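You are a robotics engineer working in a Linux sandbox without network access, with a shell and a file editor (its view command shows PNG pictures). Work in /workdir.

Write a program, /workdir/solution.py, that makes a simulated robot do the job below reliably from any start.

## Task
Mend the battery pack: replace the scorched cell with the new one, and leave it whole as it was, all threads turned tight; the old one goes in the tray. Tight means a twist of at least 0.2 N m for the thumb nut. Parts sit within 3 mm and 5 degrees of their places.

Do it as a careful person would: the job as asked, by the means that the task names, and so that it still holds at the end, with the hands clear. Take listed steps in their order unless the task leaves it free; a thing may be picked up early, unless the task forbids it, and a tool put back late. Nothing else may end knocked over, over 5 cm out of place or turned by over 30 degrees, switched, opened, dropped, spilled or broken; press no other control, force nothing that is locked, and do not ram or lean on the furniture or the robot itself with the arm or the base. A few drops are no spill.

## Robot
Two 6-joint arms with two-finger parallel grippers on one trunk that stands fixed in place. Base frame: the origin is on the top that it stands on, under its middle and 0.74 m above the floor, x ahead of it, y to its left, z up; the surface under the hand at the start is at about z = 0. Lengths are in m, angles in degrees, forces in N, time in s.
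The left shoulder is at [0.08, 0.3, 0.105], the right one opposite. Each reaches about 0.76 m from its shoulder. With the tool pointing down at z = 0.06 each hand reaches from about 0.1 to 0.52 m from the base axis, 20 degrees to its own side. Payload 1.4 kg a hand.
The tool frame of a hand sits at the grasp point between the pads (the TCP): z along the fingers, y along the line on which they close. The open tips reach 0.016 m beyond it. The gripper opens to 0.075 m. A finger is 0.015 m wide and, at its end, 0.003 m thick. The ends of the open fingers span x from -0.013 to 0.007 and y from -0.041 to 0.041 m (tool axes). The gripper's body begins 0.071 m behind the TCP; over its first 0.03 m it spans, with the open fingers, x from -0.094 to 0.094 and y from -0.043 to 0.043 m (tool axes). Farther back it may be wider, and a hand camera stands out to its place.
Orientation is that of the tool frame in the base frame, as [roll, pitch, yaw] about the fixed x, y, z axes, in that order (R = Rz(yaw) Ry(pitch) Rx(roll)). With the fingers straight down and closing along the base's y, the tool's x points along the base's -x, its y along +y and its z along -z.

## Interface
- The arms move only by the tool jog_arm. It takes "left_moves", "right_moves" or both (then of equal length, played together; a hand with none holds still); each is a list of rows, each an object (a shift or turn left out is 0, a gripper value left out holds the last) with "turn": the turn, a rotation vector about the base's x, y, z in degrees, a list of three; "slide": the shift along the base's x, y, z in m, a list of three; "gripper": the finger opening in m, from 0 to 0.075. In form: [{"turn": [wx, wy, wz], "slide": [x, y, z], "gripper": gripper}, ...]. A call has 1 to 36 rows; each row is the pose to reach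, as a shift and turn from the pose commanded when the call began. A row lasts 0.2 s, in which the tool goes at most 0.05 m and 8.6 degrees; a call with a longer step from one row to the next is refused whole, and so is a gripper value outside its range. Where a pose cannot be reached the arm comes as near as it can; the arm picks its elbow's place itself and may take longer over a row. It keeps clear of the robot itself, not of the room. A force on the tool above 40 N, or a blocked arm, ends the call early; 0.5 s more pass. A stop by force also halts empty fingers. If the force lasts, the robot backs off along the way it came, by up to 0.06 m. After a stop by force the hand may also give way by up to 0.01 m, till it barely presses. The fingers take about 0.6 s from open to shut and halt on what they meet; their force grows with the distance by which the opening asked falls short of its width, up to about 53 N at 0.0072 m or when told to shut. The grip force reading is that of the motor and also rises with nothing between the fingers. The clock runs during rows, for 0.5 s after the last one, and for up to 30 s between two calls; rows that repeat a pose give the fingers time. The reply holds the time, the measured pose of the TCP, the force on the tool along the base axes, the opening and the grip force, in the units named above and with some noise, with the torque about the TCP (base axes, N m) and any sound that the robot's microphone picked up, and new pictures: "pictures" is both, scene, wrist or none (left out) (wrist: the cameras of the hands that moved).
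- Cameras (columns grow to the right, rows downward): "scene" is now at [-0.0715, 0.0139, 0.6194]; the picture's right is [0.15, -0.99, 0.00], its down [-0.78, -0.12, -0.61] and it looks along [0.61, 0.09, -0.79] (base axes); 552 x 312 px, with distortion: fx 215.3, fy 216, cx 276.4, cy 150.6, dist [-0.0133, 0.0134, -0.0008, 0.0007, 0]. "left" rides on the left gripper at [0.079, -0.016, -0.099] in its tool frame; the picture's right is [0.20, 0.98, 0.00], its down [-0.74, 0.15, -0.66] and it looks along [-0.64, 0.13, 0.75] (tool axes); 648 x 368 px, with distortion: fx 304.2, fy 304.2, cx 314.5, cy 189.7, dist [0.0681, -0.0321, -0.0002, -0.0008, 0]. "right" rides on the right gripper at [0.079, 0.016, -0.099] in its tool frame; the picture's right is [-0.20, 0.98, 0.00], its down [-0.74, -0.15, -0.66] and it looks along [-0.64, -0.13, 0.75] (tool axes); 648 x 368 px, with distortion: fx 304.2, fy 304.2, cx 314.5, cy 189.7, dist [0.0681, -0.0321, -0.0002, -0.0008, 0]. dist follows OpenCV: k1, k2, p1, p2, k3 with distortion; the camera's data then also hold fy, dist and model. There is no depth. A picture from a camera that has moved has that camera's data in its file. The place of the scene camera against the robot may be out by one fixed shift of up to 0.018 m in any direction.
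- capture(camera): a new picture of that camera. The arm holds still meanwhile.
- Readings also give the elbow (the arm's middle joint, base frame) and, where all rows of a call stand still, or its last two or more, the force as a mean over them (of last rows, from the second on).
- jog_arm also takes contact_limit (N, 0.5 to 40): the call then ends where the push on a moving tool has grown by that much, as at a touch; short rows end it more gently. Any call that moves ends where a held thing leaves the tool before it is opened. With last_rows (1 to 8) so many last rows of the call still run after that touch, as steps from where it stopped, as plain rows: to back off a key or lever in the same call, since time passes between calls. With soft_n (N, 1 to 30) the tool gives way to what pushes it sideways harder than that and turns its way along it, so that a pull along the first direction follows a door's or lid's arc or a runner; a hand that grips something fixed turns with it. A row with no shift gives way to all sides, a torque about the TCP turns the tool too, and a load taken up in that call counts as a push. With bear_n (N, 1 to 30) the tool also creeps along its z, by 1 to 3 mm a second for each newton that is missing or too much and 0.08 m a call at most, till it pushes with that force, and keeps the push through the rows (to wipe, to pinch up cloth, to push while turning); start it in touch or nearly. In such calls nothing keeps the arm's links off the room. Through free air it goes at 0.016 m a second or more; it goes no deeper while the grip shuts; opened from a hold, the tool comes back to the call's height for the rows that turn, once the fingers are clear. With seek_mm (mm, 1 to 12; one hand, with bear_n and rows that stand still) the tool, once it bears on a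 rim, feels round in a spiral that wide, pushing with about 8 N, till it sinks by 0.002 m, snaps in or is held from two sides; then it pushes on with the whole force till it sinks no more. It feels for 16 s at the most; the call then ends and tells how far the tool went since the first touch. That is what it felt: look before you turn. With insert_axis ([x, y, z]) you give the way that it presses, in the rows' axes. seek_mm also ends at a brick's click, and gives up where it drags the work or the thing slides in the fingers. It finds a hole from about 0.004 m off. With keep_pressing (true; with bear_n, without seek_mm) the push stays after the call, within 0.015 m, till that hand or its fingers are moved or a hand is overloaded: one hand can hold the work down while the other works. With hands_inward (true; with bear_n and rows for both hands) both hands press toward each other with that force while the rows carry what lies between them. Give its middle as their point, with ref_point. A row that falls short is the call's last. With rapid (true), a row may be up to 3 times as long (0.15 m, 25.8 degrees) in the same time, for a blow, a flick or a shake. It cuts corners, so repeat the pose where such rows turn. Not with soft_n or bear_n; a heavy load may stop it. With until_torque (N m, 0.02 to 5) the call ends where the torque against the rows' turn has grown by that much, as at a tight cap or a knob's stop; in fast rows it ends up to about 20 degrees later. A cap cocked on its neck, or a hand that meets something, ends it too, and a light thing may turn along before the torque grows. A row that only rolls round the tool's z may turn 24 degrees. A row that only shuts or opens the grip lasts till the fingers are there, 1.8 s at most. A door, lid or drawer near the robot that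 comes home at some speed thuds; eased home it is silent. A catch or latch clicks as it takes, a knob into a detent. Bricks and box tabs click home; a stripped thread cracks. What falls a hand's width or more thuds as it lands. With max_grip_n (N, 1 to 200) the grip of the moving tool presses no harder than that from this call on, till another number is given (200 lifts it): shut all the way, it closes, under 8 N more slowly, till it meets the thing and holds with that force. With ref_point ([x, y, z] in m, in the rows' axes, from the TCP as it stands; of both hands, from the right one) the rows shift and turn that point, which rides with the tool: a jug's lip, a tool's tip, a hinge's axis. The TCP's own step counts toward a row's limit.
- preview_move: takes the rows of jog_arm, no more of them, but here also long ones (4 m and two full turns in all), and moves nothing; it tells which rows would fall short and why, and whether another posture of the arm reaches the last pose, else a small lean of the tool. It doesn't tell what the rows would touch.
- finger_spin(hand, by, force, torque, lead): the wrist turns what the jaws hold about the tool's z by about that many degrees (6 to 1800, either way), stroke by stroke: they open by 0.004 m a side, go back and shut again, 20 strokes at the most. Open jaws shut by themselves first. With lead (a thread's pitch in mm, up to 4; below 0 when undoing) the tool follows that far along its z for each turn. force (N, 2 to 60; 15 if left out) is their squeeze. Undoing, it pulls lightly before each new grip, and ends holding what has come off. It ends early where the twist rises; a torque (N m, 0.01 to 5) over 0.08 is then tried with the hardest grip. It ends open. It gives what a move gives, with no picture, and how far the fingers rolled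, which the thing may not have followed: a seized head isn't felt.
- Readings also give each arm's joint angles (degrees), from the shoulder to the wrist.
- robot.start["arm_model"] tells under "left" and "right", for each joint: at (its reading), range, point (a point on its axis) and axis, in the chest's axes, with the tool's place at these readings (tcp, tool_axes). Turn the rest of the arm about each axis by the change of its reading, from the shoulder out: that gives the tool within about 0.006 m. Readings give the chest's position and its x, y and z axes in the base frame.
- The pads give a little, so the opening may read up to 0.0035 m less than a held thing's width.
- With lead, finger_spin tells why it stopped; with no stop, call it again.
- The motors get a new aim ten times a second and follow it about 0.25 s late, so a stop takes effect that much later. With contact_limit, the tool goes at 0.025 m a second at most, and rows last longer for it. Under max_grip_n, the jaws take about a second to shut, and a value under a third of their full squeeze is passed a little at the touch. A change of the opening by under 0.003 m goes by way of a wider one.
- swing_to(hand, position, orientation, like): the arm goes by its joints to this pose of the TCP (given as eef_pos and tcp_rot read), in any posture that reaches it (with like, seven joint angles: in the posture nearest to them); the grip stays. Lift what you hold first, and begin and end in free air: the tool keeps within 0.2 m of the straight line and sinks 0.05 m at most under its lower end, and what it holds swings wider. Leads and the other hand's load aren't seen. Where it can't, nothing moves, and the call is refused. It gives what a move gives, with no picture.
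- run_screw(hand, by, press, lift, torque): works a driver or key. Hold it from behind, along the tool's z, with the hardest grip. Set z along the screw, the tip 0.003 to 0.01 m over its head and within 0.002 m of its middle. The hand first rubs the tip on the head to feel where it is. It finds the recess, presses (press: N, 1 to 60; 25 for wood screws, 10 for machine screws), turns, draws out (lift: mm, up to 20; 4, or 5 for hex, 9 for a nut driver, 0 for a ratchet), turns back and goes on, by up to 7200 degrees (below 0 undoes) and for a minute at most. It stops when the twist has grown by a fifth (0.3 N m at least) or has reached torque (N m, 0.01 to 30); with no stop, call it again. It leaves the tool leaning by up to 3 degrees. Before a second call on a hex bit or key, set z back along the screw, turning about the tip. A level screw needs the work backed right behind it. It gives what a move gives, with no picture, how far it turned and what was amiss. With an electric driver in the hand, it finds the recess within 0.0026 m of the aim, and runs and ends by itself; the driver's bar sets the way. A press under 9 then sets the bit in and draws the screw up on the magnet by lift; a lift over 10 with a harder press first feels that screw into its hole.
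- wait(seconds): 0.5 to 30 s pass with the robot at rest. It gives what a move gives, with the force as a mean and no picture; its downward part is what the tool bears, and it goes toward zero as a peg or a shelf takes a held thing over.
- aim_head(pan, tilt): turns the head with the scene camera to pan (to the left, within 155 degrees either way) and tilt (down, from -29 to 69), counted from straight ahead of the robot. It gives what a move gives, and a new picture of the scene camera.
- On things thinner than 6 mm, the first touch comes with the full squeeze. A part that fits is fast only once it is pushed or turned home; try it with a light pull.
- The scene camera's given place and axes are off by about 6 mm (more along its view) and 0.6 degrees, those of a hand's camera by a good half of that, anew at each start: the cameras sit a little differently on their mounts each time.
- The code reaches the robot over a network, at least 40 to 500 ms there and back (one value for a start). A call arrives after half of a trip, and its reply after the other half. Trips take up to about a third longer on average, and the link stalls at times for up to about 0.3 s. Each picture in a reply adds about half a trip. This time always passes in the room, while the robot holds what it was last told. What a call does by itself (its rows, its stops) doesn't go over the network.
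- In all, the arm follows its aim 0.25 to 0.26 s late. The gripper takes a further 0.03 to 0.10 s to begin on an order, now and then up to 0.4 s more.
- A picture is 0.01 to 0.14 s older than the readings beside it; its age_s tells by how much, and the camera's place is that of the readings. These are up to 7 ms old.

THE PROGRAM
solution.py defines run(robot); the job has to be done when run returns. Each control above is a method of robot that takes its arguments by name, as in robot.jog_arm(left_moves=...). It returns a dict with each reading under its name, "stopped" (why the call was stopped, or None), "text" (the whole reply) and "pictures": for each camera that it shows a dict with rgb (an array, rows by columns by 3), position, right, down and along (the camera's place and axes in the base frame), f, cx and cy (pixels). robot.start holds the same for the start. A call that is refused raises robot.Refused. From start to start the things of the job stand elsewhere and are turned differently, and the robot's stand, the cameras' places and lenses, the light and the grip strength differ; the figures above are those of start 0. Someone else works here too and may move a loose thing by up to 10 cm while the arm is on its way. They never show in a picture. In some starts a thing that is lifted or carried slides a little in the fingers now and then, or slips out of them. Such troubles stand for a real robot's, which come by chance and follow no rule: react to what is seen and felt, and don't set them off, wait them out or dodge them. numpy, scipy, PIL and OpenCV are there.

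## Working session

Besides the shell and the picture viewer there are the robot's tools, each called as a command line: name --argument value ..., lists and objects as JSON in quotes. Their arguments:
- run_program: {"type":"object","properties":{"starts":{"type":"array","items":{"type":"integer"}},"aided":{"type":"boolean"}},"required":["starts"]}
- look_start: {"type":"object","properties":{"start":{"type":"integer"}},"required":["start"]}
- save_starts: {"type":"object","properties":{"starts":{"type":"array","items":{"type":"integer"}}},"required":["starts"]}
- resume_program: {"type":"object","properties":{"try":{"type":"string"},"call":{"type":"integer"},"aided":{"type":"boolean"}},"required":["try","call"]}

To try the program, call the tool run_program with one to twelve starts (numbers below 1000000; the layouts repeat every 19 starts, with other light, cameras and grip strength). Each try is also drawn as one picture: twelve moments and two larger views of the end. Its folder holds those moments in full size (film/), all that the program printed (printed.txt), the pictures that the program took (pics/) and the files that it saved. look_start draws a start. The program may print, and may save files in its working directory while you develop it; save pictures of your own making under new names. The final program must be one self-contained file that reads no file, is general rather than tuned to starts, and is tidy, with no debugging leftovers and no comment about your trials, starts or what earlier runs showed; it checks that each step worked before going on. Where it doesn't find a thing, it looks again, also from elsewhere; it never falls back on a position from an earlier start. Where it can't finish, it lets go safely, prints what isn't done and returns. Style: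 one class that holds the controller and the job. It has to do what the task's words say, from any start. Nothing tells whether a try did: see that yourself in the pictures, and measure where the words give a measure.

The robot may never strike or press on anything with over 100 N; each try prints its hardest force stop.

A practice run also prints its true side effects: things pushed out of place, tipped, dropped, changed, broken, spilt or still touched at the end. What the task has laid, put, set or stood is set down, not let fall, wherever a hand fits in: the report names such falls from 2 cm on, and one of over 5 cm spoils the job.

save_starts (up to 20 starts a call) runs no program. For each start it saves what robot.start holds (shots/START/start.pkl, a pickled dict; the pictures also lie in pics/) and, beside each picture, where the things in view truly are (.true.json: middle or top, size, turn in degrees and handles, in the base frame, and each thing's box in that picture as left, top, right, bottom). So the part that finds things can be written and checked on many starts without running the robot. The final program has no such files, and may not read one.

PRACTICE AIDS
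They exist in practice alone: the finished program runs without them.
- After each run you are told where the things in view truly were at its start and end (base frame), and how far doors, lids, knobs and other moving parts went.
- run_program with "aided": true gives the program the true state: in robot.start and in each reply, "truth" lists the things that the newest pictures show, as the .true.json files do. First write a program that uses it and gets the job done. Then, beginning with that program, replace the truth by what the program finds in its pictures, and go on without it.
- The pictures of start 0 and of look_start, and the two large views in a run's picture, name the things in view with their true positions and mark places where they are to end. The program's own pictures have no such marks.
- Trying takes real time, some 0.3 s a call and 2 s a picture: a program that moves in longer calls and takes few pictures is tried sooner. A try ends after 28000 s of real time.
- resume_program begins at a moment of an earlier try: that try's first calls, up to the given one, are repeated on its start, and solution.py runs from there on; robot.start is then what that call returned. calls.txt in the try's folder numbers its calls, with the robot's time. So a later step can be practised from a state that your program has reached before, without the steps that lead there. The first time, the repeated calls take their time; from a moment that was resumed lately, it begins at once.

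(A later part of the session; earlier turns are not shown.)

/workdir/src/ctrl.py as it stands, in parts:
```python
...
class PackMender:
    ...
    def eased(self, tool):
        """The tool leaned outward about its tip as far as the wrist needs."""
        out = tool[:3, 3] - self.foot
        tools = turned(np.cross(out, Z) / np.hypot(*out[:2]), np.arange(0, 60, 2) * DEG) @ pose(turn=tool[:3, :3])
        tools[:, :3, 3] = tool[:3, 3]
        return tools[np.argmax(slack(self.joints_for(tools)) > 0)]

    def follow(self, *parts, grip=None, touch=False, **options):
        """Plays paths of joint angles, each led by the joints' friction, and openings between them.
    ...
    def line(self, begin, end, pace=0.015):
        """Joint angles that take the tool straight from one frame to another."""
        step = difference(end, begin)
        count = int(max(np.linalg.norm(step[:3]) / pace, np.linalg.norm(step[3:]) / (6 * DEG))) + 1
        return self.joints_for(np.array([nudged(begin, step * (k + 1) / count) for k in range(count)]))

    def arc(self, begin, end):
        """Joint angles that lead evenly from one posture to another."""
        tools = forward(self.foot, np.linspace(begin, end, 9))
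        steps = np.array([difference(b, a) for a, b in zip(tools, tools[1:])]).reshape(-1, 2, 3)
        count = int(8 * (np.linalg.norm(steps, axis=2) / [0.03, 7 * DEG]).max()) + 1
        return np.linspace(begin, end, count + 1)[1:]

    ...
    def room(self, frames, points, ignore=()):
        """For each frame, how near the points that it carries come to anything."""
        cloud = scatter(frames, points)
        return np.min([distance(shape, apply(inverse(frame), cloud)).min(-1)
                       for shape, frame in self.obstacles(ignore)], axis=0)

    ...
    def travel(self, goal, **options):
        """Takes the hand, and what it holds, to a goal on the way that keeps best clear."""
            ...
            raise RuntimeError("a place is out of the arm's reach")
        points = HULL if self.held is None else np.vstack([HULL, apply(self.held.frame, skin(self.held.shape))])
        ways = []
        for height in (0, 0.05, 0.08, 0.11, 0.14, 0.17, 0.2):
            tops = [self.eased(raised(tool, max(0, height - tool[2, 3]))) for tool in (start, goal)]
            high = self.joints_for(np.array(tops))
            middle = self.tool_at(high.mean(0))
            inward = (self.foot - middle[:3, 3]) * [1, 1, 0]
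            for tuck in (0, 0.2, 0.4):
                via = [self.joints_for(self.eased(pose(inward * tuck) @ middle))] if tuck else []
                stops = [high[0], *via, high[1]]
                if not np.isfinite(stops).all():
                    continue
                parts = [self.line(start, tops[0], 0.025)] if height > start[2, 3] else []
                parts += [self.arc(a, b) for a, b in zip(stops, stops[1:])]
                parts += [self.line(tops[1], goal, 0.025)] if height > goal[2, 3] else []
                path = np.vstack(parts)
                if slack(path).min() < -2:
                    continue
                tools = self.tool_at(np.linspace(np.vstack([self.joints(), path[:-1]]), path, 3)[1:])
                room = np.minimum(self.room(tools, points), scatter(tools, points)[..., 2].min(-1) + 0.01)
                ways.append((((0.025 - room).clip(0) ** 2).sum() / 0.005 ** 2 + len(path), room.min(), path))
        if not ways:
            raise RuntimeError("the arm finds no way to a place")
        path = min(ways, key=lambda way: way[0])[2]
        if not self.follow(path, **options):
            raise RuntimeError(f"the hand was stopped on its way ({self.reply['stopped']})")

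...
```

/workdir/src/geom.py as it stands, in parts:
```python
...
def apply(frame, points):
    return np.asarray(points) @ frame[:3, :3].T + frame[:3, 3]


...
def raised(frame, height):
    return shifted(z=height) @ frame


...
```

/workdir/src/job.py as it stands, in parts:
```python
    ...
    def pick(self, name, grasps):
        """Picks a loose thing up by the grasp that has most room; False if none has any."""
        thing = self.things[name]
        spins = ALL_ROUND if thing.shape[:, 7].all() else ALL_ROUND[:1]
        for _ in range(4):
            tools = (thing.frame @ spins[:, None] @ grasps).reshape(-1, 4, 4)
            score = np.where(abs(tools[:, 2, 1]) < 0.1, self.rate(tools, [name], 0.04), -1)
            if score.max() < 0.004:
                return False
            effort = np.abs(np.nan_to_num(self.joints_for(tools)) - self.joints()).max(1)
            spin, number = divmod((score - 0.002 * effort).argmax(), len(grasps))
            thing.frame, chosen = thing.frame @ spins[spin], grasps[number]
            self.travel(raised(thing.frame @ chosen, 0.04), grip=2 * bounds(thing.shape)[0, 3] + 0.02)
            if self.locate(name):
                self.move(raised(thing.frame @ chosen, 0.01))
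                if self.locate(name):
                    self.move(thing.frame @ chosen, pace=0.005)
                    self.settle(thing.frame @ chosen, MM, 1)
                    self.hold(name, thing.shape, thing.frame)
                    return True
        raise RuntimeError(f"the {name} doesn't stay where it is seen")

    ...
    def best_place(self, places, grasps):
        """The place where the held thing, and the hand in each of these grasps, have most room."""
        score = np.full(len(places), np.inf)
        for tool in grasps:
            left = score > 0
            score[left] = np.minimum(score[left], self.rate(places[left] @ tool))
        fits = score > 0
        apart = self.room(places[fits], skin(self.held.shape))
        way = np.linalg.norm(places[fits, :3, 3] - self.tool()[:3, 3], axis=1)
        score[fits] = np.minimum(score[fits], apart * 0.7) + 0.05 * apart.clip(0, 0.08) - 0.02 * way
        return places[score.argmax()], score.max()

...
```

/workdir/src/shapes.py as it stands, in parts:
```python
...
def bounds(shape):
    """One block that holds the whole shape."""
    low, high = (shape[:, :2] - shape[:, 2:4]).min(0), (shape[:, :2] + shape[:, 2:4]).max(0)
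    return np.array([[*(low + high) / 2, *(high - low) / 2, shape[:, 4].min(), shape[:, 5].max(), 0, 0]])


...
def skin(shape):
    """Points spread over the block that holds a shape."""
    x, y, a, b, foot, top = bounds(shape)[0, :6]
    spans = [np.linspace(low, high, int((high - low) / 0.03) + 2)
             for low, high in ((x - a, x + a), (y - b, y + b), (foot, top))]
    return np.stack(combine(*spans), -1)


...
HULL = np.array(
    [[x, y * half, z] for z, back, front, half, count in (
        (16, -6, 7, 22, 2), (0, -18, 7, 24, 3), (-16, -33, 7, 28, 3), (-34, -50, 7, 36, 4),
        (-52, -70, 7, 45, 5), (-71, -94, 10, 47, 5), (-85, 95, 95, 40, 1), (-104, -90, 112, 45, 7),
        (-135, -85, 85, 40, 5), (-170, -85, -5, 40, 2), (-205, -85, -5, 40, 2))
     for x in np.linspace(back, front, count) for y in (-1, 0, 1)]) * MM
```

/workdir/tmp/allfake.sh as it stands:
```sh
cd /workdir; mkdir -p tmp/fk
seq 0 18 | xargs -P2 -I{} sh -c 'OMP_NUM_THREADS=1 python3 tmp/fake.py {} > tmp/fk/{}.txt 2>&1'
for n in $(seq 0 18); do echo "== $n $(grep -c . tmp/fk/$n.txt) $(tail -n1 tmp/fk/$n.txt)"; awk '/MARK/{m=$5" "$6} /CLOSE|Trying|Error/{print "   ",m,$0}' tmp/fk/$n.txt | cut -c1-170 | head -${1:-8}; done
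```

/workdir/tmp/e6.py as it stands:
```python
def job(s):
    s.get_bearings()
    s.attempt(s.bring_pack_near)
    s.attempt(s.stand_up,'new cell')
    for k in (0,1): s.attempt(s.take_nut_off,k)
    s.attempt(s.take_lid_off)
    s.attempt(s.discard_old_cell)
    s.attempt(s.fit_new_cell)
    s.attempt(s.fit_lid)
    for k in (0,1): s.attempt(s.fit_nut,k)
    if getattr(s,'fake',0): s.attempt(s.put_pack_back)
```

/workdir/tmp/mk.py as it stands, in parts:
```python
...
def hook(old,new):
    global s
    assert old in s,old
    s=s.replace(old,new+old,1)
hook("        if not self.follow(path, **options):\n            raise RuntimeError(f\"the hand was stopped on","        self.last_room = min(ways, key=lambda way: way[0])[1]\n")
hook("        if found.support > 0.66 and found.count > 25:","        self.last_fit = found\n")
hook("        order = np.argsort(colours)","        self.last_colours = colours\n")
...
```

```bash
cd /workdir; python3 - <<'EOF'
s=open('src/ctrl.py').read()
s=s.replace("for tuck in (0, 0.2, 0.4):","for tuck in (0, 0.2, 0.4, -0.25, -0.5):")
s=s.replace("ways.append((((0.025 - room).clip(0) ** 2).sum() / 0.005 ** 2 + len(path), room.min(), path))","ways.append((40 * np.exp(-room / 0.005).sum() + len(path) + 2 * len(parts), room.min(), parts))")
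s=s.replace('''        path = min(ways, key=lambda way: way[0])[2]
        if not self.follow(path, **options):''','''        if not self.follow(*min(ways, key=lambda way: way[0])[2], **options):''')
s=s.replace('''                parts = [self.line(start, tops[0], 0.025)] if height > start[2, 3] else []
                parts += [self.arc(a, b) for a, b in zip(stops, stops[1:])]
''','''                parts = [self.line(start, tops[0], 0.025)] if height > start[2, 3] else []
                parts += [np.vstack([self.arc(a, b) for a, b in zip(stops, stops[1:])])]
''')
open('src/ctrl.py','w').write(s)
s=open('src/job.py').read()
s=s.replace('''            self.travel(raised(thing.frame @ chosen, 0.04), grip=2 * bounds(thing.shape)[0, 3] + 0.02)
''','''            clear = apply(thing.frame, skin(thing.shape))[:, 2].max() - apply(thing.frame @ chosen, HULL)[:, 2].min()
            self.travel(self.eased(raised(thing.frame @ chosen, clear + 0.022)),
                        grip=2 * bounds(thing.shape)[0, 3] + 0.02)
''')
s=s.replace("+ 0.05 * apart.clip(0, 0.08) - 0.02 * way","+ 0.05 * apart.clip(0, 0.08) - 0.01 * way")
open('src/job.py','w').write(s)
s=open('tmp/mk.py').read()
s=s.replace('''hook("        if not self.follow(path, **options):\\n            raise RuntimeError(f\\"the hand was stopped on",''','''hook("        if not self.follow(*min(ways",''')
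open('tmp/mk.py','w').write(s)
EOF
python3 tmp/mk.py tmp/e6.py; time bash tmp/allfake.sh
```

```text
== 0 134 #167 t=505 r=10 move [350.  -27.  106.5] miss [ 0. -0. -0. -0. -0. -0.] F [-1.1, 0.2, -0.1]
    fit_nut 1 CLOSE #151 travel ['held-pack 2']
== 1 125 #162 t=499 r=10 MARK put_pack_back
    fit_nut 0 CLOSE #144 travel ['held-pack 3']
    fit_nut 1 CLOSE #155 travel ['held-pack 2']
== 2 134 #164 t=490 r=9 move [ 406.  -234.   106.5] miss [-0.  0. -0.  0.  0. -0.] F [0.7, 0.4, 0.5]
    fit_nut 0 CLOSE #138 travel ['held-pack 2']
    fit_nut 1 CLOSE #149 travel ['held-pack 3']
== 3 115 #146 t=453 r=8 MARK put_pack_back
    fit_nut 1 CLOSE #140 travel ['held-pack 2']
== 4 134 #169 t=512 r=10 move [ 426.  -246.   106.5] miss [ 0.  0. -0.  0. -0.  0.] F [0.0, 0.9, -1.0]
    fit_nut 0 CLOSE #143 travel ['held-pack 3']
    fit_nut 1 CLOSE #154 travel ['held-pack 2']
== 5 143 #173 t=503 r=10 move [277.   23.  106.5] miss [-0.  0.  0. -0.  0. -0.] F [0.2, 0.3, 0.5]
    discard_old_cell  CLOSE #103 travel ['hand-stand 8']
    fit_nut 1 CLOSE #158 travel ['held-pack 2']
== 6 133 #168 t=508 r=10 move [ 423.  -157.   106.5] miss [ 0.  0.  0. -0.  0. -0.] F [-0.2, 0.5, -0.6]
    fit_nut 1 CLOSE #153 travel ['held-pack 2']
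== 7 135 #169 t=503 r=10 move [ 434.  -230.   106.5] miss [ 0.  0.  0. -0.  0. -0.] F [0.6, 1.0, -0.6]
    fit_nut 0 CLOSE #142 travel ['held-pack 2']
    fit_nut 1 CLOSE #154 travel ['held-pack 2']
== 8 134 #165 t=501 r=9 move [184.  -15.  106.5] miss [ 0. -0. -0. -0. -0.  0.] F [0.6, -0.4, 0.7]
    fit_nut 0 CLOSE #138 travel ['held-pack 3']
    fit_nut 1 CLOSE #150 travel ['held-pack 2']
== 9 136 #165 t=483 r=9 move [ 378.  -263.   106.5] miss [-0.  0.  0. -0.  0. -0.] F [-0.5, 0.4, 0.2]
    stand_up new CLOSE #13 travel ['hand-stand 11']
    fit_nut 0 CLOSE #139 travel ['held-pack 3']
    fit_nut 1 CLOSE #150 travel ['held-pack 2']
== 10 116 #147 t=451 r=8 MARK put_pack_back
    fit_nut 0 CLOSE #130 travel ['held-pack 3']
    fit_nut 1 CLOSE #141 travel ['held-pack 3']
== 11 139 #166 t=494 r=10 move [ 447.6 -248.6  106.4] miss [-0. -0.  0.  0. -0.  0.] F [-0.8, -0.1, 0.5]
    stand_up new CLOSE #20 move ['hand-holder 5']
    stand_up new CLOSE #21 move ['hand-holder 5']
    stand_up new CLOSE #23 change_ends ['hand-tray 5', 'hand-holder 6']
    stand_up new CLOSE #24 move ['hand-tray 5']
    stand_up new CLOSE #26 travel ['hand-tray 7']
    fit_nut 1 CLOSE #151 travel ['held-pack 2']
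== 12 144 #173 t=509 r=10 move [261.  -36.5 106.4] miss [ 0. -0. -0. -0. -0. -0.] F [-0.4, -0.5, -0.1]
    fit_nut 0 CLOSE #147 travel ['held-pack 3']
    fit_nut 1 CLOSE #158 travel ['held-pack 2']
== 13 135 #170 t=514 r=10 move [ 455.  -243.   106.5] miss [-0. -0.  0.  0.  0. -0.] F [-0.6, 0.4, -0.1]
    fit_nut 0 CLOSE #144 travel ['held-pack 2']
    fit_nut 1 CLOSE #155 travel ['held-pack 2']
== 14 134 #165 t=502 r=10 move [ 437.6 -196.5  106.4] miss [ 0.  0. -0. -0.  0.  0.] F [0.4, -0.6, 0.1]
    fit_nut 0 CLOSE #139 travel ['held-pack 3']
    fit_nut 1 CLOSE #150 travel ['held-pack 2']
== 15 117 #151 t=471 r=8 MARK put_pack_back
    fit_nut 0 CLOSE #134 travel ['held-pack 3']
    fit_nut 1 CLOSE #145 travel ['held-pack 3']
== 16 116 #148 t=463 r=9 MARK put_pack_back
    fit_nut 0 CLOSE #131 travel ['held-pack 3']
    fit_nut 1 CLOSE #142 travel ['held-pack 3']
== 17 145 #173 t=508 r=10 move [ 385.  -178.   106.5] miss [ 0.  0.  0. -0.  0.  0.] F [0.2, -0.4, -0.1]
    stand_up new CLOSE #17 travel ['hand-stand -1']
    fit_nut 0 CLOSE #147 travel ['held-pack 2']
    fit_nut 1 CLOSE #158 travel ['held-pack 3']
== 18 144 #177 t=528 r=10 move [333.9 -51.4 105.2] miss [ 0. -0.  0. -0. -0.  0.] F [-0.3, -0.8, 0.6]
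    fit_nut 0 CLOSE #149 travel ['held-pack 3']
    fit_nut 1 CLOSE #161 travel ['held-pack 2']
real	1m38.584s
user	2m57.817s
sys	0m8.926s
```

run_program --starts '[0,1,2,3,5,8,9,11,16,17]' --aided true

```text
start 0: the program ran to its end; ended at 738 s after 295 calls; force stops 0; side effects: none; picture: runs/014_start0/film.png
truly, at the start (base frame, m): pack base middle [0.35, -0.027, 0.047], turned -120.0 degrees; cell middle [0.367, 0.002, 0.038], turned -120.0 degrees; cell middle [0.355, -0.017, 0.038], turned -120.0 degrees; cell middle [0.472, 0.365, 0.033], turned -21.0 degrees; cell middle [0.332, -0.057, 0.038], turned -120.0 degrees; cell middle [0.321, -0.077, 0.038], turned -120.0 degrees; cell spacer middle [0.35, -0.027, 0.067], turned -120.0 degrees; contact board middle [0.35, -0.027, 0.081], turned -120.0 degrees; thumb nut middle [0.391, 0.044, 0.083], turned -120.0 degrees; thumb nut middle [0.309, -0.098, 0.083], turned -120.0 degrees; scorched cell middle [0.344, -0.037, 0.038], turned -120.0 degrees; pack scrap top [0.415, 0.207, 0.004], turned 18.0 degrees; tray middle [0.415, 0.207, 0.018], turned 18.0 degrees; cell holder middle [0.573, 0.361, 0.012], turned -135.0 degrees; leaflet middle [0.574, -0.082, 0.133], turned -143.0 degrees
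truly, at the end (base frame, m): pack base middle [0.293, 0.045, 0.047], turned -117.0 degrees; cell spacer middle [0.294, 0.045, 0.067], turned -117.0 degrees; contact board middle [0.294, 0.045, 0.081], turned -117.0 degrees; thumb nut middle [0.331, 0.118, 0.089], turned 52.0 degrees; thumb nut middle [0.141, -0.082, 0.008], turned 134.0 degrees; leaflet middle [0.574, -0.082, 0.133], turned -143.0 degrees; tray middle [0.415, 0.207, 0.018], turned 18.0 degrees
0. ] at [ 28.3 -52.5  -0.1]
Trying again: the nut 1 can't be found
#284 t=721 r=1198 grip 0.075 tool [186.8 -46.  137. ] F [-0.4, 0.1, -0.3] [0.0, -0.04, 0.03] gap 0.075 0.1
#285 t=723 r=1200 move [186.8 -46.  177. ] miss [-0.5  0.4 -3.6  0.2  0.1  0.1] F [-2.0, 3.5, -3.3]
#286 t=726 r=1202 travel to [142. -89.  53.] [-81.  37.  71.  70.  -1.  16.] room 22 miss [ 2.3 -1.8 -0.9  0.2 -0.4 -0.2]
#287 t=726 r=1204 sight nut 1  True 0.86 111 [-1.4 -1.6 -2.1  0.1 -0.1 -0. ] at [140.5 -90.5  -1.6]
#288 t=728 r=1205 move [140.5 -90.5  31.9] miss [-1.3  0.2 -0.5 -0.2 -0.  -0.2] F [-1.3, 4.8, -1.4]
#289 t=728 r=1207 sight nut 1  False 0.28 23 [-21.1 -12.1  -0.2   0.   -0.   -0. ] at [ 119.4 -102.6   -1.8]
#290 t=731 r=1209 travel to [141. -50. 145.] [-79.  19.  77.  73.  -2.   9.] room 16 miss [ 0.8  2.2  2.6 -0.3  0.6  0.1]
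#291 t=731 r=1211 sight nut 1 WIDE False 0.52 30 [111.7  40.    1.9  -0.1  -0.  102. ] at [252.2 -50.5   0.2]
#292 t=734 r=1213 travel to [130. -51. 145.] [-79.  18.  78.  73.  -1.  -6.] room 38 miss [-0.4 -2.   1.6 -0.3 -0.7  0.5]
#293 t=734 r=1214 sight nut 1 WIDE False 0.94 15 [ 96.6  60.6   1.5  -0.1  -0.1 102. ] at [237.2 -29.9  -0.1]
#294 t=738 r=1217 travel to [183. -48. 136.] [-68.  16.  82.  71. -19.  62.] room 48 miss [-2.2  0.6 -0.7  0.4 -0.1 -0.9]
#295 t=738 r=1218 sight nut 1 WIDE False 0.48 10 [ -71.3 -308.8    2.1   -0.1   -0.   102. ] at [  69.2 -399.3    0.5]
Traceback (most recent call last):
  File "solution.py", line 1478, in run
    try: job(s)
         ~~~^^^
  File "solution.py", line 1470, in job
    for k in (0,1): s.attempt(s.fit_nut,k)
                    ~~~~~~~~~^^^^^^^^^^^^^
  File "solution.py", line 1445, in attempt
    s.mark(' '.join([step.__name__]+list(map(str,a)))); return super().attempt(step,*a)
                                                               ~~~~~~~~~~~~~~~^^^^^^^^^
  File "solution.py", line 1399, in attempt
    return step(*arguments)
  File "solution.py", line 1346, in fit_nut
    self.fetch(name, grasp(10.5)[None], grasp(10.5, np.arange(-30, 41, 10)))
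    ~~~~~~~~~~^^^^^^^^^^^^^^^^^^^^^^^^^^^^^^^^^^^^^^^^^^^^^^^^^^^^^^^^^^^^^^
  File "solution.py", line 1050, in fetch
    if not self.pick(name, grasps):
           ~~~~~~~~~^^^^^^^^^^^^^^
  File "solution.py", line 1041, in pick
    if self.locate(name):
       ~~~~~~~~~~~^^^^^^
  File "solution.py", line 962, in locate
    raise RuntimeError(f"the {name} can't be found")
RuntimeError: the nut 1 can't be found

#295 t=738 r=1218 MARK end

start 1: the program ran to its end; ended at 645 s after 259 calls; force stops 0; side effects: none; picture: runs/014_start1/film.png
truly, at the start (base frame, m): pack base middle [0.251, 0.069, 0.047], turned -133.0 degrees; cell middle [0.395, 0.194, 0.033], turned -62.0 degrees; cell spacer middle [0.251, 0.069, 0.067], turned -133.0 degrees; contact board middle [0.251, 0.069, 0.081], turned -133.0 degrees; thumb nut middle [0.306, 0.129, 0.083], turned -133.0 degrees; thumb nut middle [0.195, 0.008, 0.083], turned -133.0 degrees; pack scrap top [0.552, 0.297, 0.004], turned -135.0 degrees; tray middle [0.552, 0.297, 0.018], turned -135.0 degrees; cell holder middle [0.502, 0.431, 0.012], turned -135.0 degrees; leaflet middle [0.369, -0.055, 0.133], turned -140.0 degrees
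truly, at the end (base frame, m): pack base middle [0.257, 0.061, 0.047], turned -131.0 degrees; cell middle [0.294, 0.105, 0.039], turned -130.0 degrees; cell middle [0.28, 0.087, 0.039], turned -130.0 degrees; cell middle [0.264, 0.069, 0.039], turned -130.0 degrees; cell middle [0.362, 0.323, 0.033], turned -69.0 degrees; cell middle [0.235, 0.034, 0.039], turned -130.0 degrees; cell middle [0.219, 0.017, 0.039], turned -130.0 degrees; cell spacer middle [0.258, 0.284, 0.006], turned 100.0 degrees; contact board middle [0.258, 0.284, 0.02], turned 100.0 degrees; thumb nut middle [0.381, 0.223, 0.008], turned -166.0 degrees; thumb nut middle [0.133, 0.109, 0.008], turned 98.0 degrees; scorched cell middle [0.519, 0.291, 0.037], turned 61.0 degrees; pack scrap top [0.552, 0.297, 0.004], turned -135.0 degrees; cell holder middle [0.502, 0.431, 0.012], turned -135.0 degrees; leaflet middle [0.369, -0.055, 0.133], turned -140.0 degrees; tray middle [0.552, 0.297, 0.018], turned -135.0 degrees
3.   5.] room 30 miss [-1.5 -0.7  1.3 -0.6 -0.3 -0.1]
#247 t=629 r=1009 sight new cell WIDE True 0.71 71 [ 0.2 -0.3 -0.  -0.   0.  -0. ] at [359.6 321.7  31.8]
#248 t=632 r=1011 travel to [360. 322. 103.] [ 4. 12. 95. 68. -3. 12.] room 22 miss [-1.1  0.4 -1.1  0.5  0.8 -0.2]
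#249 t=632 r=1012 sight new cell  False 0.61 95 [ 0.7 -0.3 -1.2  0.2 -0.1  0. ] at [360.3 321.4  30.6]
#250 t=635 r=1014 travel to [319. 322. 145.] [  7.  -5. 103.  69.  -4.   6.] room 31 miss [ 0.9 -0.1  0.7 -0.2 -1.1  0.4]
#251 t=635 r=1016 sight new cell WIDE True 0.67 66 [-0.1 -0.5  0.2 -0.  -0.1 15. ] at [359.5 321.3  32. ]
#252 t=637 r=1018 travel to [359. 321. 103.] [ 4. 11. 96. 68. -3. 11.] room 22 miss [ 0.1  0.6 -1.6  0.2  1.2 -0.3]
#253 t=637 r=1019 sight new cell  False 0.63 96 [ 0.7  0.2 -1.1  0.1 -0.1  0. ] at [360.2 321.4  30.9]
#254 t=640 r=1021 travel to [319. 321. 145.] [  7.  -4. 103.  69.  -3.   6.] room 31 miss [-0.4 -1.1  1.7 -0.3 -1.2  0.3]
#255 t=640 r=1023 sight new cell WIDE True 0.73 73 [ 0.3  0.1 -0.1  0.1 -0.  12. ] at [359.8 321.4  31.9]
#256 t=642 r=1025 travel to [360. 321. 103.] [ 4. 11. 95. 68. -3. 14.] room 22 miss [-2.1 -0.5 -2.4  0.5  1.3 -0.6]
#257 t=642 r=1027 sight new cell  False 0.62 94 [ 0.6  0.7 -1.2  0.1 -0.1 -0. ] at [360.4 322.1  30.7]
#258 t=645 r=1028 travel to [319. 321. 145.] [  6.  -5. 104.  69.  -3.   6.] room 32 miss [ 4.4  0.3  2.9 -0.3 -1.4  0.6]
#259 t=645 r=1030 sight new cell WIDE True 0.69 68 [-0.4  0.1 -0.  -0.1 -0.1 12. ] at [359.4 321.5  31.9]
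Traceback (most recent call last):
  File "solution.py", line 1478, in run
    try: job(s)
         ~~~^^^
  File "solution.py", line 1468, in job
    s.attempt(s.fit_new_cell)
    ~~~~~~~~~^^^^^^^^^^^^^^^^
  File "solution.py", line 1445, in attempt
    s.mark(' '.join([step.__name__]+list(map(str,a)))); return super().attempt(step,*a)
                                                               ~~~~~~~~~~~~~~~^^^^^^^^^
  File "solution.py", line 1399, in attempt
    return step(*arguments)
  File "solution.py", line 1276, in fit_new_cell
    self.fetch(name, TOP_GRASPS[:1], grasp(18, np.arange(-50, 61, 10)))
    ~~~~~~~~~~^^^^^^^^^^^^^^^^^^^^^^^^^^^^^^^^^^^^^^^^^^^^^^^^^^^^^^^^^
  File "solution.py", line 1050, in fetch
    if not self.pick(name, grasps):
           ~~~~~~~~~^^^^^^^^^^^^^^
  File "solution.py", line 1046, in pick
    raise RuntimeError(f"the {name} doesn't stay where it is seen")
RuntimeError: the new cell doesn't stay where it is seen

#259 t=645 r=1030 MARK end

start 2: the program ran to its end; ended at 677 s after 272 calls; force stops 0; side effects: none; picture: runs/014_start2/film.png
truly, at the start (base frame, m): pack base middle [0.406, -0.234, 0.047], turned -142.0 degrees; cell middle [0.451, -0.199, 0.038], turned -142.0 degrees; cell middle [0.433, -0.213, 0.038], turned -142.0 degrees; cell middle [0.415, -0.227, 0.038], turned -142.0 degrees; cell middle [0.13, -0.108, 0.033], turned 125.0 degrees; cell middle [0.379, -0.256, 0.038], turned -142.0 degrees; cell middle [0.36, -0.27, 0.038], turned -142.0 degrees; cell spacer middle [0.406, -0.234, 0.067], turned -142.0 degrees; contact board middle [0.406, -0.234, 0.081], turned -142.0 degrees; thumb nut middle [0.47, -0.184, 0.083], turned -142.0 degrees; thumb nut middle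 [0.341, -0.285, 0.083], turned -142.0 degrees; scorched cell middle [0.397, -0.242, 0.038], turned -142.0 degrees; pack scrap top [0.304, 0.021, 0.004], turned -45.0 degrees; tray middle [0.304, 0.021, 0.018], turned -45.0 degrees; cell holder middle [0.17, -0.028, 0.012], turned -45.0 degrees; leaflet middle [0.683, -0.121, 0.133], turned -58.0 degrees
truly, at the end (base frame, m): pack base middle [0.356, -0.269, 0.047], turned -139.0 degrees; cell middle [0.399, -0.232, 0.039], turned -140.0 degrees; cell middle [0.382, -0.247, 0.039], turned -139.0 degrees; cell middle [0.365, -0.262, 0.039], turned -139.0 degrees; cell middle [0.426, -0.397, 0.033], turned 30.0 degrees; cell middle [0.33, -0.292, 0.039], turned -139.0 degrees; cell middle [0.312, -0.307, 0.039], turned -139.0 degrees; cell spacer middle [0.439, -0.34, 0.006], turned -159.0 degrees; contact board middle [0.439, -0.34, 0.02], turned -159.0 degrees; thumb nut middle [0.336, -0.14, 0.008], turned 156.0 degrees; thumb nut middle [0.258, -0.202, 0.008], turned -84.0 degrees; scorched cell middle [0.306, 0.022, 0.037], turned -45.0 degrees; pack scrap top [0.304, 0.021, 0.004], turned -45.0 degrees; tray middle [0.304, 0.021, 0.018], turned -45.0 degrees; cell holder middle [0.17, -0.028, 0.012], turned -45.0 degrees; leaflet middle [0.683, -0.121, 0.133], turned -58.0 degrees
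0 t=654 r=1145 sight new cell WIDE True 0.66 67 [ 0.2 -0.2  0.2  0.2  0.5 84. ] at [ 425.6 -399.3   32.1]
#261 t=658 r=1148 travel to [ 426. -399.  103.] [-21.  27.  74.  74.   2.  40.] room 22 miss [-0.8 -0.5 -3.7  0.6  0.8 -0.7]
#262 t=658 r=1150 sight new cell  False 0.43 65 [-1.4 -0.8 -0.9 -0.2 -0.2 -0. ] at [ 424.2 -400.1   31.2]
#263 t=661 r=1153 travel to [ 386. -389.  145.] [-17.  12.  85.  69.   3.  -5.] room 31 miss [-0.4  0.5 -0.3  0.3 -0.3  0.5]
#264 t=661 r=1155 sight new cell WIDE True 0.69 72 [ 0.2 -0.5 -0.4  0.   0.4 66. ] at [ 425.7 -399.8   31.7]
#265 t=665 r=1158 travel to [ 426. -400.  103.] [-22.  26.  76.  73.   3.  49.] room 22 miss [-0.1 -0.6 -0.1 -0.   0.3 -0.2]
#266 t=665 r=1160 sight new cell  False 0.48 74 [-1.4 -0.6 -1.1 -0.1 -0.2 -0. ] at [ 424.3 -400.4   30.6]
#267 t=669 r=1162 travel to [ 387. -389.  145.] [-17.  12.  86.  68.   3.  -5.] room 25 miss [ 0.4  1.   4.4  0.1 -0.5  0.5]
#268 t=669 r=1164 sight new cell WIDE True 0.67 72 [-0.1 -0.1  0.2  0.2  0.5 75. ] at [ 425.7 -399.9   31.9]
#269 t=673 r=1167 travel to [ 426. -400.  103.] [-22.  26.  76.  74.   3.  49.] room 22 miss [-1.2 -1.3 -4.2  0.3  0.5 -0.3]
#270 t=673 r=1169 sight new cell  False 0.48 73 [-1.  -1.  -1.2 -0.2 -0.1 -0. ] at [ 424.7 -400.9   30.7]
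#271 t=677 r=1171 travel to [ 387. -389.  145.] [-17.  12.  86.  68.   3.  -6.] room 29 miss [ 1.5  0.4  4.4  0.2 -0.5  0.2]
#272 t=677 r=1173 sight new cell WIDE True 0.69 74 [ 0.  -0.2 -0.   0.1  0.5 75. ] at [ 425.7 -400.1   31.9]
Traceback (most recent call last):
  File "solution.py", line 1478, in run
    try: job(s)
         ~~~^^^
  File "solution.py", line 1468, in job
    s.attempt(s.fit_new_cell)
    ~~~~~~~~~^^^^^^^^^^^^^^^^
  File "solution.py", line 1445, in attempt
    s.mark(' '.join([step.__name__]+list(map(str,a)))); return super().attempt(step,*a)
                                                               ~~~~~~~~~~~~~~~^^^^^^^^^
  File "solution.py", line 1399, in attempt
    return step(*arguments)
  File "solution.py", line 1276, in fit_new_cell
    self.fetch(name, TOP_GRASPS[:1], grasp(18, np.arange(-50, 61, 10)))
    ~~~~~~~~~~^^^^^^^^^^^^^^^^^^^^^^^^^^^^^^^^^^^^^^^^^^^^^^^^^^^^^^^^^
  File "solution.py", line 1050, in fetch
    if not self.pick(name, grasps):
           ~~~~~~~~~^^^^^^^^^^^^^^
  File "solution.py", line 1046, in pick
    raise RuntimeError(f"the {name} doesn't stay where it is seen")
RuntimeError: the new cell doesn't stay where it is seen

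#272 t=677 r=1173 MARK end

start 3: the program ran to its end; ended at 849 s after 301 calls; force stops 0; side effects: none; picture: runs/014_start3/film.png
truly, at the start (base frame, m): pack base middle [0.347, -0.276, 0.047], turned -48.0 degrees; cell middle [0.329, -0.14, 0.033], turned 104.0 degrees; cell spacer middle [0.347, -0.276, 0.067], turned -48.0 degrees; contact board middle [0.347, -0.276, 0.081], turned -48.0 degrees; thumb nut middle [0.292, -0.215, 0.083], turned -48.0 degrees; thumb nut middle [0.402, -0.336, 0.083], turned -48.0 degrees; pack scrap top [0.304, 0.021, 0.004], turned -45.0 degrees; tray middle [0.304, 0.021, 0.018], turned -45.0 degrees; cell holder middle [0.17, -0.028, 0.012], turned -45.0 degrees; leaflet middle [0.706, -0.157, 0.133], turned -63.0 degrees
truly, at the end (base frame, m): pack base middle [0.327, -0.243, 0.047], turned -38.0 degrees; cell middle [0.281, -0.207, 0.039], turned -38.0 degrees; cell middle [0.299, -0.221, 0.039], turned -37.0 degrees; cell middle [0.317, -0.236, 0.039], turned -38.0 degrees; cell middle [0.44, -0.227, 0.033], turned -107.0 degrees; cell middle [0.353, -0.264, 0.039], turned -38.0 degrees; cell middle [0.372, -0.279, 0.039], turned -38.0 degrees; cell spacer middle [0.419, -0.4, 0.006], turned 20.0 degrees; contact board middle [0.419, -0.4, 0.02], turned 20.0 degrees; thumb nut middle [0.379, -0.122, 0.008], turned -133.0 degrees; thumb nut middle [0.282, -0.36, 0.008], turned -147.0 degrees; scorched cell middle [0.302, 0.022, 0.037], turned 166.0 degrees; pack scrap top [0.304, 0.021, 0.004], turned -45.0 degrees; tray middle [0.304, 0.021, 0.018], turned -45.0 degrees; leaflet middle [0.706, -0.157, 0.133], turned -63.0 degrees; cell holder middle [0.17, -0.028, 0.012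], turned -45.0 degrees
3 r=1401 sight new cell WIDE True 0.70 75 [  0.1  -0.4  -0.1   0.1  -0.5 -75. ] at [ 442.  -231.3   31.6]
#290 t=827 r=1405 travel to [ 442. -231.  102.] [ 16.  34.  67.  82.   0. -65.] room 22 miss [ 0.2  2.7  0.6  0.1 -0.1  0.3]
#291 t=827 r=1406 sight new cell  False 0.48 78 [ 0.1  2.9  0.5 -0.4 -0.   0. ] at [ 442.1 -228.4   32. ]
#292 t=832 r=1409 travel to [ 401. -231.  145.] [11. 20. 76. 77. -1.  7.] room 24 miss [ 0.2 -2.9 -0.2  0.  -0.2 -0.3]
#293 t=832 r=1411 sight new cell WIDE True 0.71 76 [ -0.3   1.1   0.2  -0.1  -0.6 -75. ] at [ 441.7 -230.1   31.7]
#294 t=836 r=1413 travel to [ 442. -230.  103.] [ 15.  36.  63.  83.   0. -51.] room 22 miss [-2.7  1.   2.  -0.1  0.5  0.3]
#295 t=836 r=1415 sight new cell  False 0.44 72 [ 0.4  2.3  0.9 -0.3  0.1  0. ] at [ 442.1 -227.9   32.6]
#296 t=840 r=1418 travel to [ 401. -230.  145.] [11. 20. 76. 77. -1.  7.] room 23 miss [ 1.5 -0.2 -1.1 -0.2  0.  -0.3]
#297 t=840 r=1419 sight new cell WIDE True 0.72 77 [  0.2  -1.   -0.1  -0.1  -0.6 -60. ] at [ 441.8 -231.1   31.7]
#298 t=844 r=1423 travel to [ 442. -231.  103.] [ 15.  36.  63.  84.   0. -51.] room 22 miss [-0.7  0.1 -0.3  0.2  0.   0.2]
#299 t=844 r=1425 sight new cell  False 0.45 73 [ 0.5  3.4  1.1 -0.3  0.1  0. ] at [ 442.4 -227.6   32.7]
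#300 t=848 r=1428 travel to [ 401. -231.  145.] [11. 20. 76. 77. -1.  7.] room 25 miss [ 1.9 -0.4 -1.5 -0.1  0.  -0.3]
#301 t=848 r=1430 sight new cell WIDE True 0.72 76 [  0.3  -0.4   0.1   0.1  -0.7 -66. ] at [ 442.1 -231.5   31.8]
Traceback (most recent call last):
  File "solution.py", line 1478, in run
    try: job(s)
         ~~~^^^
  File "solution.py", line 1468, in job
    s.attempt(s.fit_new_cell)
    ~~~~~~~~~^^^^^^^^^^^^^^^^
  File "solution.py", line 1445, in attempt
    s.mark(' '.join([step.__name__]+list(map(str,a)))); return super().attempt(step,*a)
                                                               ~~~~~~~~~~~~~~~^^^^^^^^^
  File "solution.py", line 1399, in attempt
    return step(*arguments)
  File "solution.py", line 1276, in fit_new_cell
    self.fetch(name, TOP_GRASPS[:1], grasp(18, np.arange(-50, 61, 10)))
    ~~~~~~~~~~^^^^^^^^^^^^^^^^^^^^^^^^^^^^^^^^^^^^^^^^^^^^^^^^^^^^^^^^^
  File "solution.py", line 1050, in fetch
    if not self.pick(name, grasps):
           ~~~~~~~~~^^^^^^^^^^^^^^
  File "solution.py", line 1046, in pick
    raise RuntimeError(f"the {name} doesn't stay where it is seen")
RuntimeError: the new cell doesn't stay where it is seen

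#301 t=848 r=1430 MARK end

start 5: the program ran to its end; ended at 134 s after 45 calls; force stops 0; side effects: pack cell3 is still touched; picture: runs/014_start5/film.png
truly, at the start (base frame, m): pack base middle [0.277, 0.023, 0.047], turned -131.0 degrees; cell middle [0.269, -0.1, 0.033], turned -139.0 degrees; cell spacer middle [0.277, 0.023, 0.067], turned -131.0 degrees; contact board middle [0.277, 0.023, 0.081], turned -131.0 degrees; thumb nut middle [0.331, 0.085, 0.083], turned -131.0 degrees; thumb nut middle [0.224, -0.039, 0.083], turned -131.0 degrees; pack scrap top [0.481, 0.085, 0.004], turned -135.0 degrees; leaflet middle [0.398, -0.302, 0.133], turned -130.0 degrees; cell holder middle [0.431, 0.219, 0.012], turned -135.0 degrees; tray middle [0.481, 0.085, 0.018], turned -135.0 degrees
truly, at the end (base frame, m): pack base middle [0.216, -0.056, 0.047], turned -130.0 degrees; cell middle [0.361, -0.251, 0.276], turned -75.0 degrees; cell spacer middle [0.216, -0.056, 0.067], turned -130.0 degrees; contact board middle [0.216, -0.056, 0.081], turned -130.0 degrees; thumb nut middle [0.269, 0.006, 0.083], turned -130.0 degrees; thumb nut middle [0.163, -0.119, 0.083], turned -130.0 degrees; pack scrap top [0.481, 0.085, 0.004], turned -135.0 degrees; cell holder middle [0.431, 0.219, 0.012], turned -135.0 degrees; leaflet middle [0.398, -0.302, 0.133], turned -130.0 degrees; tray middle [0.481, 0.085, 0.018], turned -135.0 degrees
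e commanded pose is now the measured one ['the right forearm leant on something, up to 43 N', 'hardest press of base, trunk or arm so far: 46 N', 'stops so far: 3', 'stopped in row 3 (right hand): the arm was blocked (forearm on something outside); the commanded pose is now the measured one']
Trying again: the hand was stopped on its way (stopped in row 3 (right hand): the arm was blocked (forearm on something outside); the commanded pose is now the measured one)
   !! 44 None ['hardest press of base, trunk or arm so far: 46 N', 'stops so far: 3']
#44 t=132 r=261 move [ 348.7 -256.9  285.7] miss [-0.1  1.5  5.3  0.4 -1.2 -0.1] F [1.3, -0.4, 0.1]
   !! 45 stopped in row 3 (right hand): the arm was blocked (forearm on something outside); the commanded pose is now the measured one ['the right forearm leant on something, up to 27 N', 'hardest press of base, trunk or arm so far: 46 N', 'stops so far: 4', 'stopped in row 3 (right hand): the arm was blocked (forearm on something outside); the commanded pose is now the measured one']
Traceback (most recent call last):
  File "solution.py", line 1478, in run
    try: job(s)
         ~~~^^^
  File "solution.py", line 1464, in job
    s.attempt(s.stand_up,'new cell')
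    ~~~~~~~~~^^^^^^^^^^^^^^^^^^^^^^^
  File "solution.py", line 1445, in attempt
    s.mark(' '.join([step.__name__]+list(map(str,a)))); return super().attempt(step,*a)
                                                               ~~~~~~~~~~~~~~~^^^^^^^^^
  File "solution.py", line 1398, in attempt
    self.recover()
    ~~~~~~~~~~~~^^
  File "solution.py", line 1389, in recover
    self.park()
    ~~~~~~~~~^^
  File "solution.py", line 1094, in park
    self.set_down(self.bench_place(tilt))
    ~~~~~~~~~~~~~^^^^^^^^^^^^^^^^^^^^^^^^
  File "solution.py", line 1081, in set_down
    self.travel(raised(place, height) @ inverse(self.held.frame))
    ~~~~~~~~~~~^^^^^^^^^^^^^^^^^^^^^^^^^^^^^^^^^^^^^^^^^^^^^^^^^^
  File "solution.py", line 1427, in travel
    r=super().travel(g,**k); print(s.tag(),'travel to',(g[:3,3]*1000).round(),np.degrees(s.joints()).round(),'room %.0f'%(s.last_room*1000),'miss',show(difference(g,s.tool()))); return r
  File "solution.py", line 776, in travel
    raise RuntimeError(f"the hand was stopped on its way ({self.reply['stopped']})")
RuntimeError: the hand was stopped on its way (stopped in row 3 (right hand): the arm was blocked (forearm on something outside); the commanded pose is now the measured one)

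#45 t=134 r=263 MARK end

start 8: the program ran to its end; ended at 411 s after 123 calls; force stops 0; side effects: pack scrap was pushed out of place; picture: runs/014_start8/film.png
truly, at the start (base frame, m): pack base middle [0.184, -0.015, 0.047], turned -178.0 degrees; cell middle [0.577, 0.237, 0.033], turned 99.0 degrees; contact board middle [0.184, -0.015, 0.081], turned -178.0 degrees; thumb nut middle [0.266, -0.011, 0.083], turned -178.0 degrees; thumb nut middle [0.102, -0.018, 0.083], turned -178.0 degrees; pack scrap top [0.395, 0.078, 0.004], turned -121.0 degrees; cell holder middle [0.502, 0.29, 0.012], turned -135.0 degrees; tray middle [0.395, 0.078, 0.018], turned -121.0 degrees; leaflet middle [0.51, -0.118, 0.133], turned -125.0 degrees
truly, at the end (base frame, m): pack base middle [0.276, 0.091, 0.047], turned 89.0 degrees; cell middle [0.275, 0.033, 0.039], turned 88.0 degrees; cell middle [0.275, 0.056, 0.039], turned 89.0 degrees; cell middle [0.276, 0.08, 0.039], turned 90.0 degrees; cell middle [0.305, 0.307, 0.033], turned 139.0 degrees; cell middle [0.277, 0.126, 0.039], turned 89.0 degrees; cell middle [0.277, 0.148, 0.038], turned 89.0 degrees; cell spacer middle [0.276, 0.091, 0.068], turned 89.0 degrees; contact board middle [0.276, 0.091, 0.081], turned 89.0 degrees; thumb nut middle [0.274, 0.009, 0.089], turned 162.0 degrees; thumb nut middle [0.278, 0.173, 0.083], turned 89.0 degrees; scorched cell middle [0.276, 0.102, 0.039], turned 89.0 degrees; pack scrap top [0.299, 0.246, 0.004], turned -172.0 degrees; tray middle [0.299, 0.246, 0.018], turned -172.0 degrees; leaflet middle [0.52, -0.122, 0.133], turned -124.0 degrees; cell holder middle [0.502, 0.291, 0.012], turned -135.0 degrees
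, -2.2, 0.3] [0.03, 0.08, 0.04] gap 0.0461 0.0
#111 t=357 r=643 move [275.7   9.6 143.3] miss [-1.2  1.2 -3.5  0.6  0.3  0. ] F [-0.6, 2.2, -1.6]
#112 t=358 r=644 travel to [277.   9. 119.] [-60.  15.  88.  77.   0. 110.] room 9 miss [ 0.8 -0.9  1.5 -0.5  0.1 -0.1]
#113 t=358 r=649 pack poor 0.42 168 [-4.9  6.4  1.1  1.4 -0.3  2.5]
#114 t=368 r=656 travel to [325.  71. 145.] [-41.  17.  78.  75.  -1.   1.] room 19 miss [ 0.6 -0.  -1.8  0.   0.6  0.5]
#115 t=368 r=667 pack poor 0.19 158 [-3.5  0.1 -1.7  0.5 -0.1 -1.4]
#115 t=368 r=674 pack poor 0.18 144 [ -3.7   1.5   4.8   0.4  -2.7 177.9]
#115 t=368 r=681 pack poor 0.51 190 [-126.3 -100.7   -1.8    0.7    0.6   27.3]
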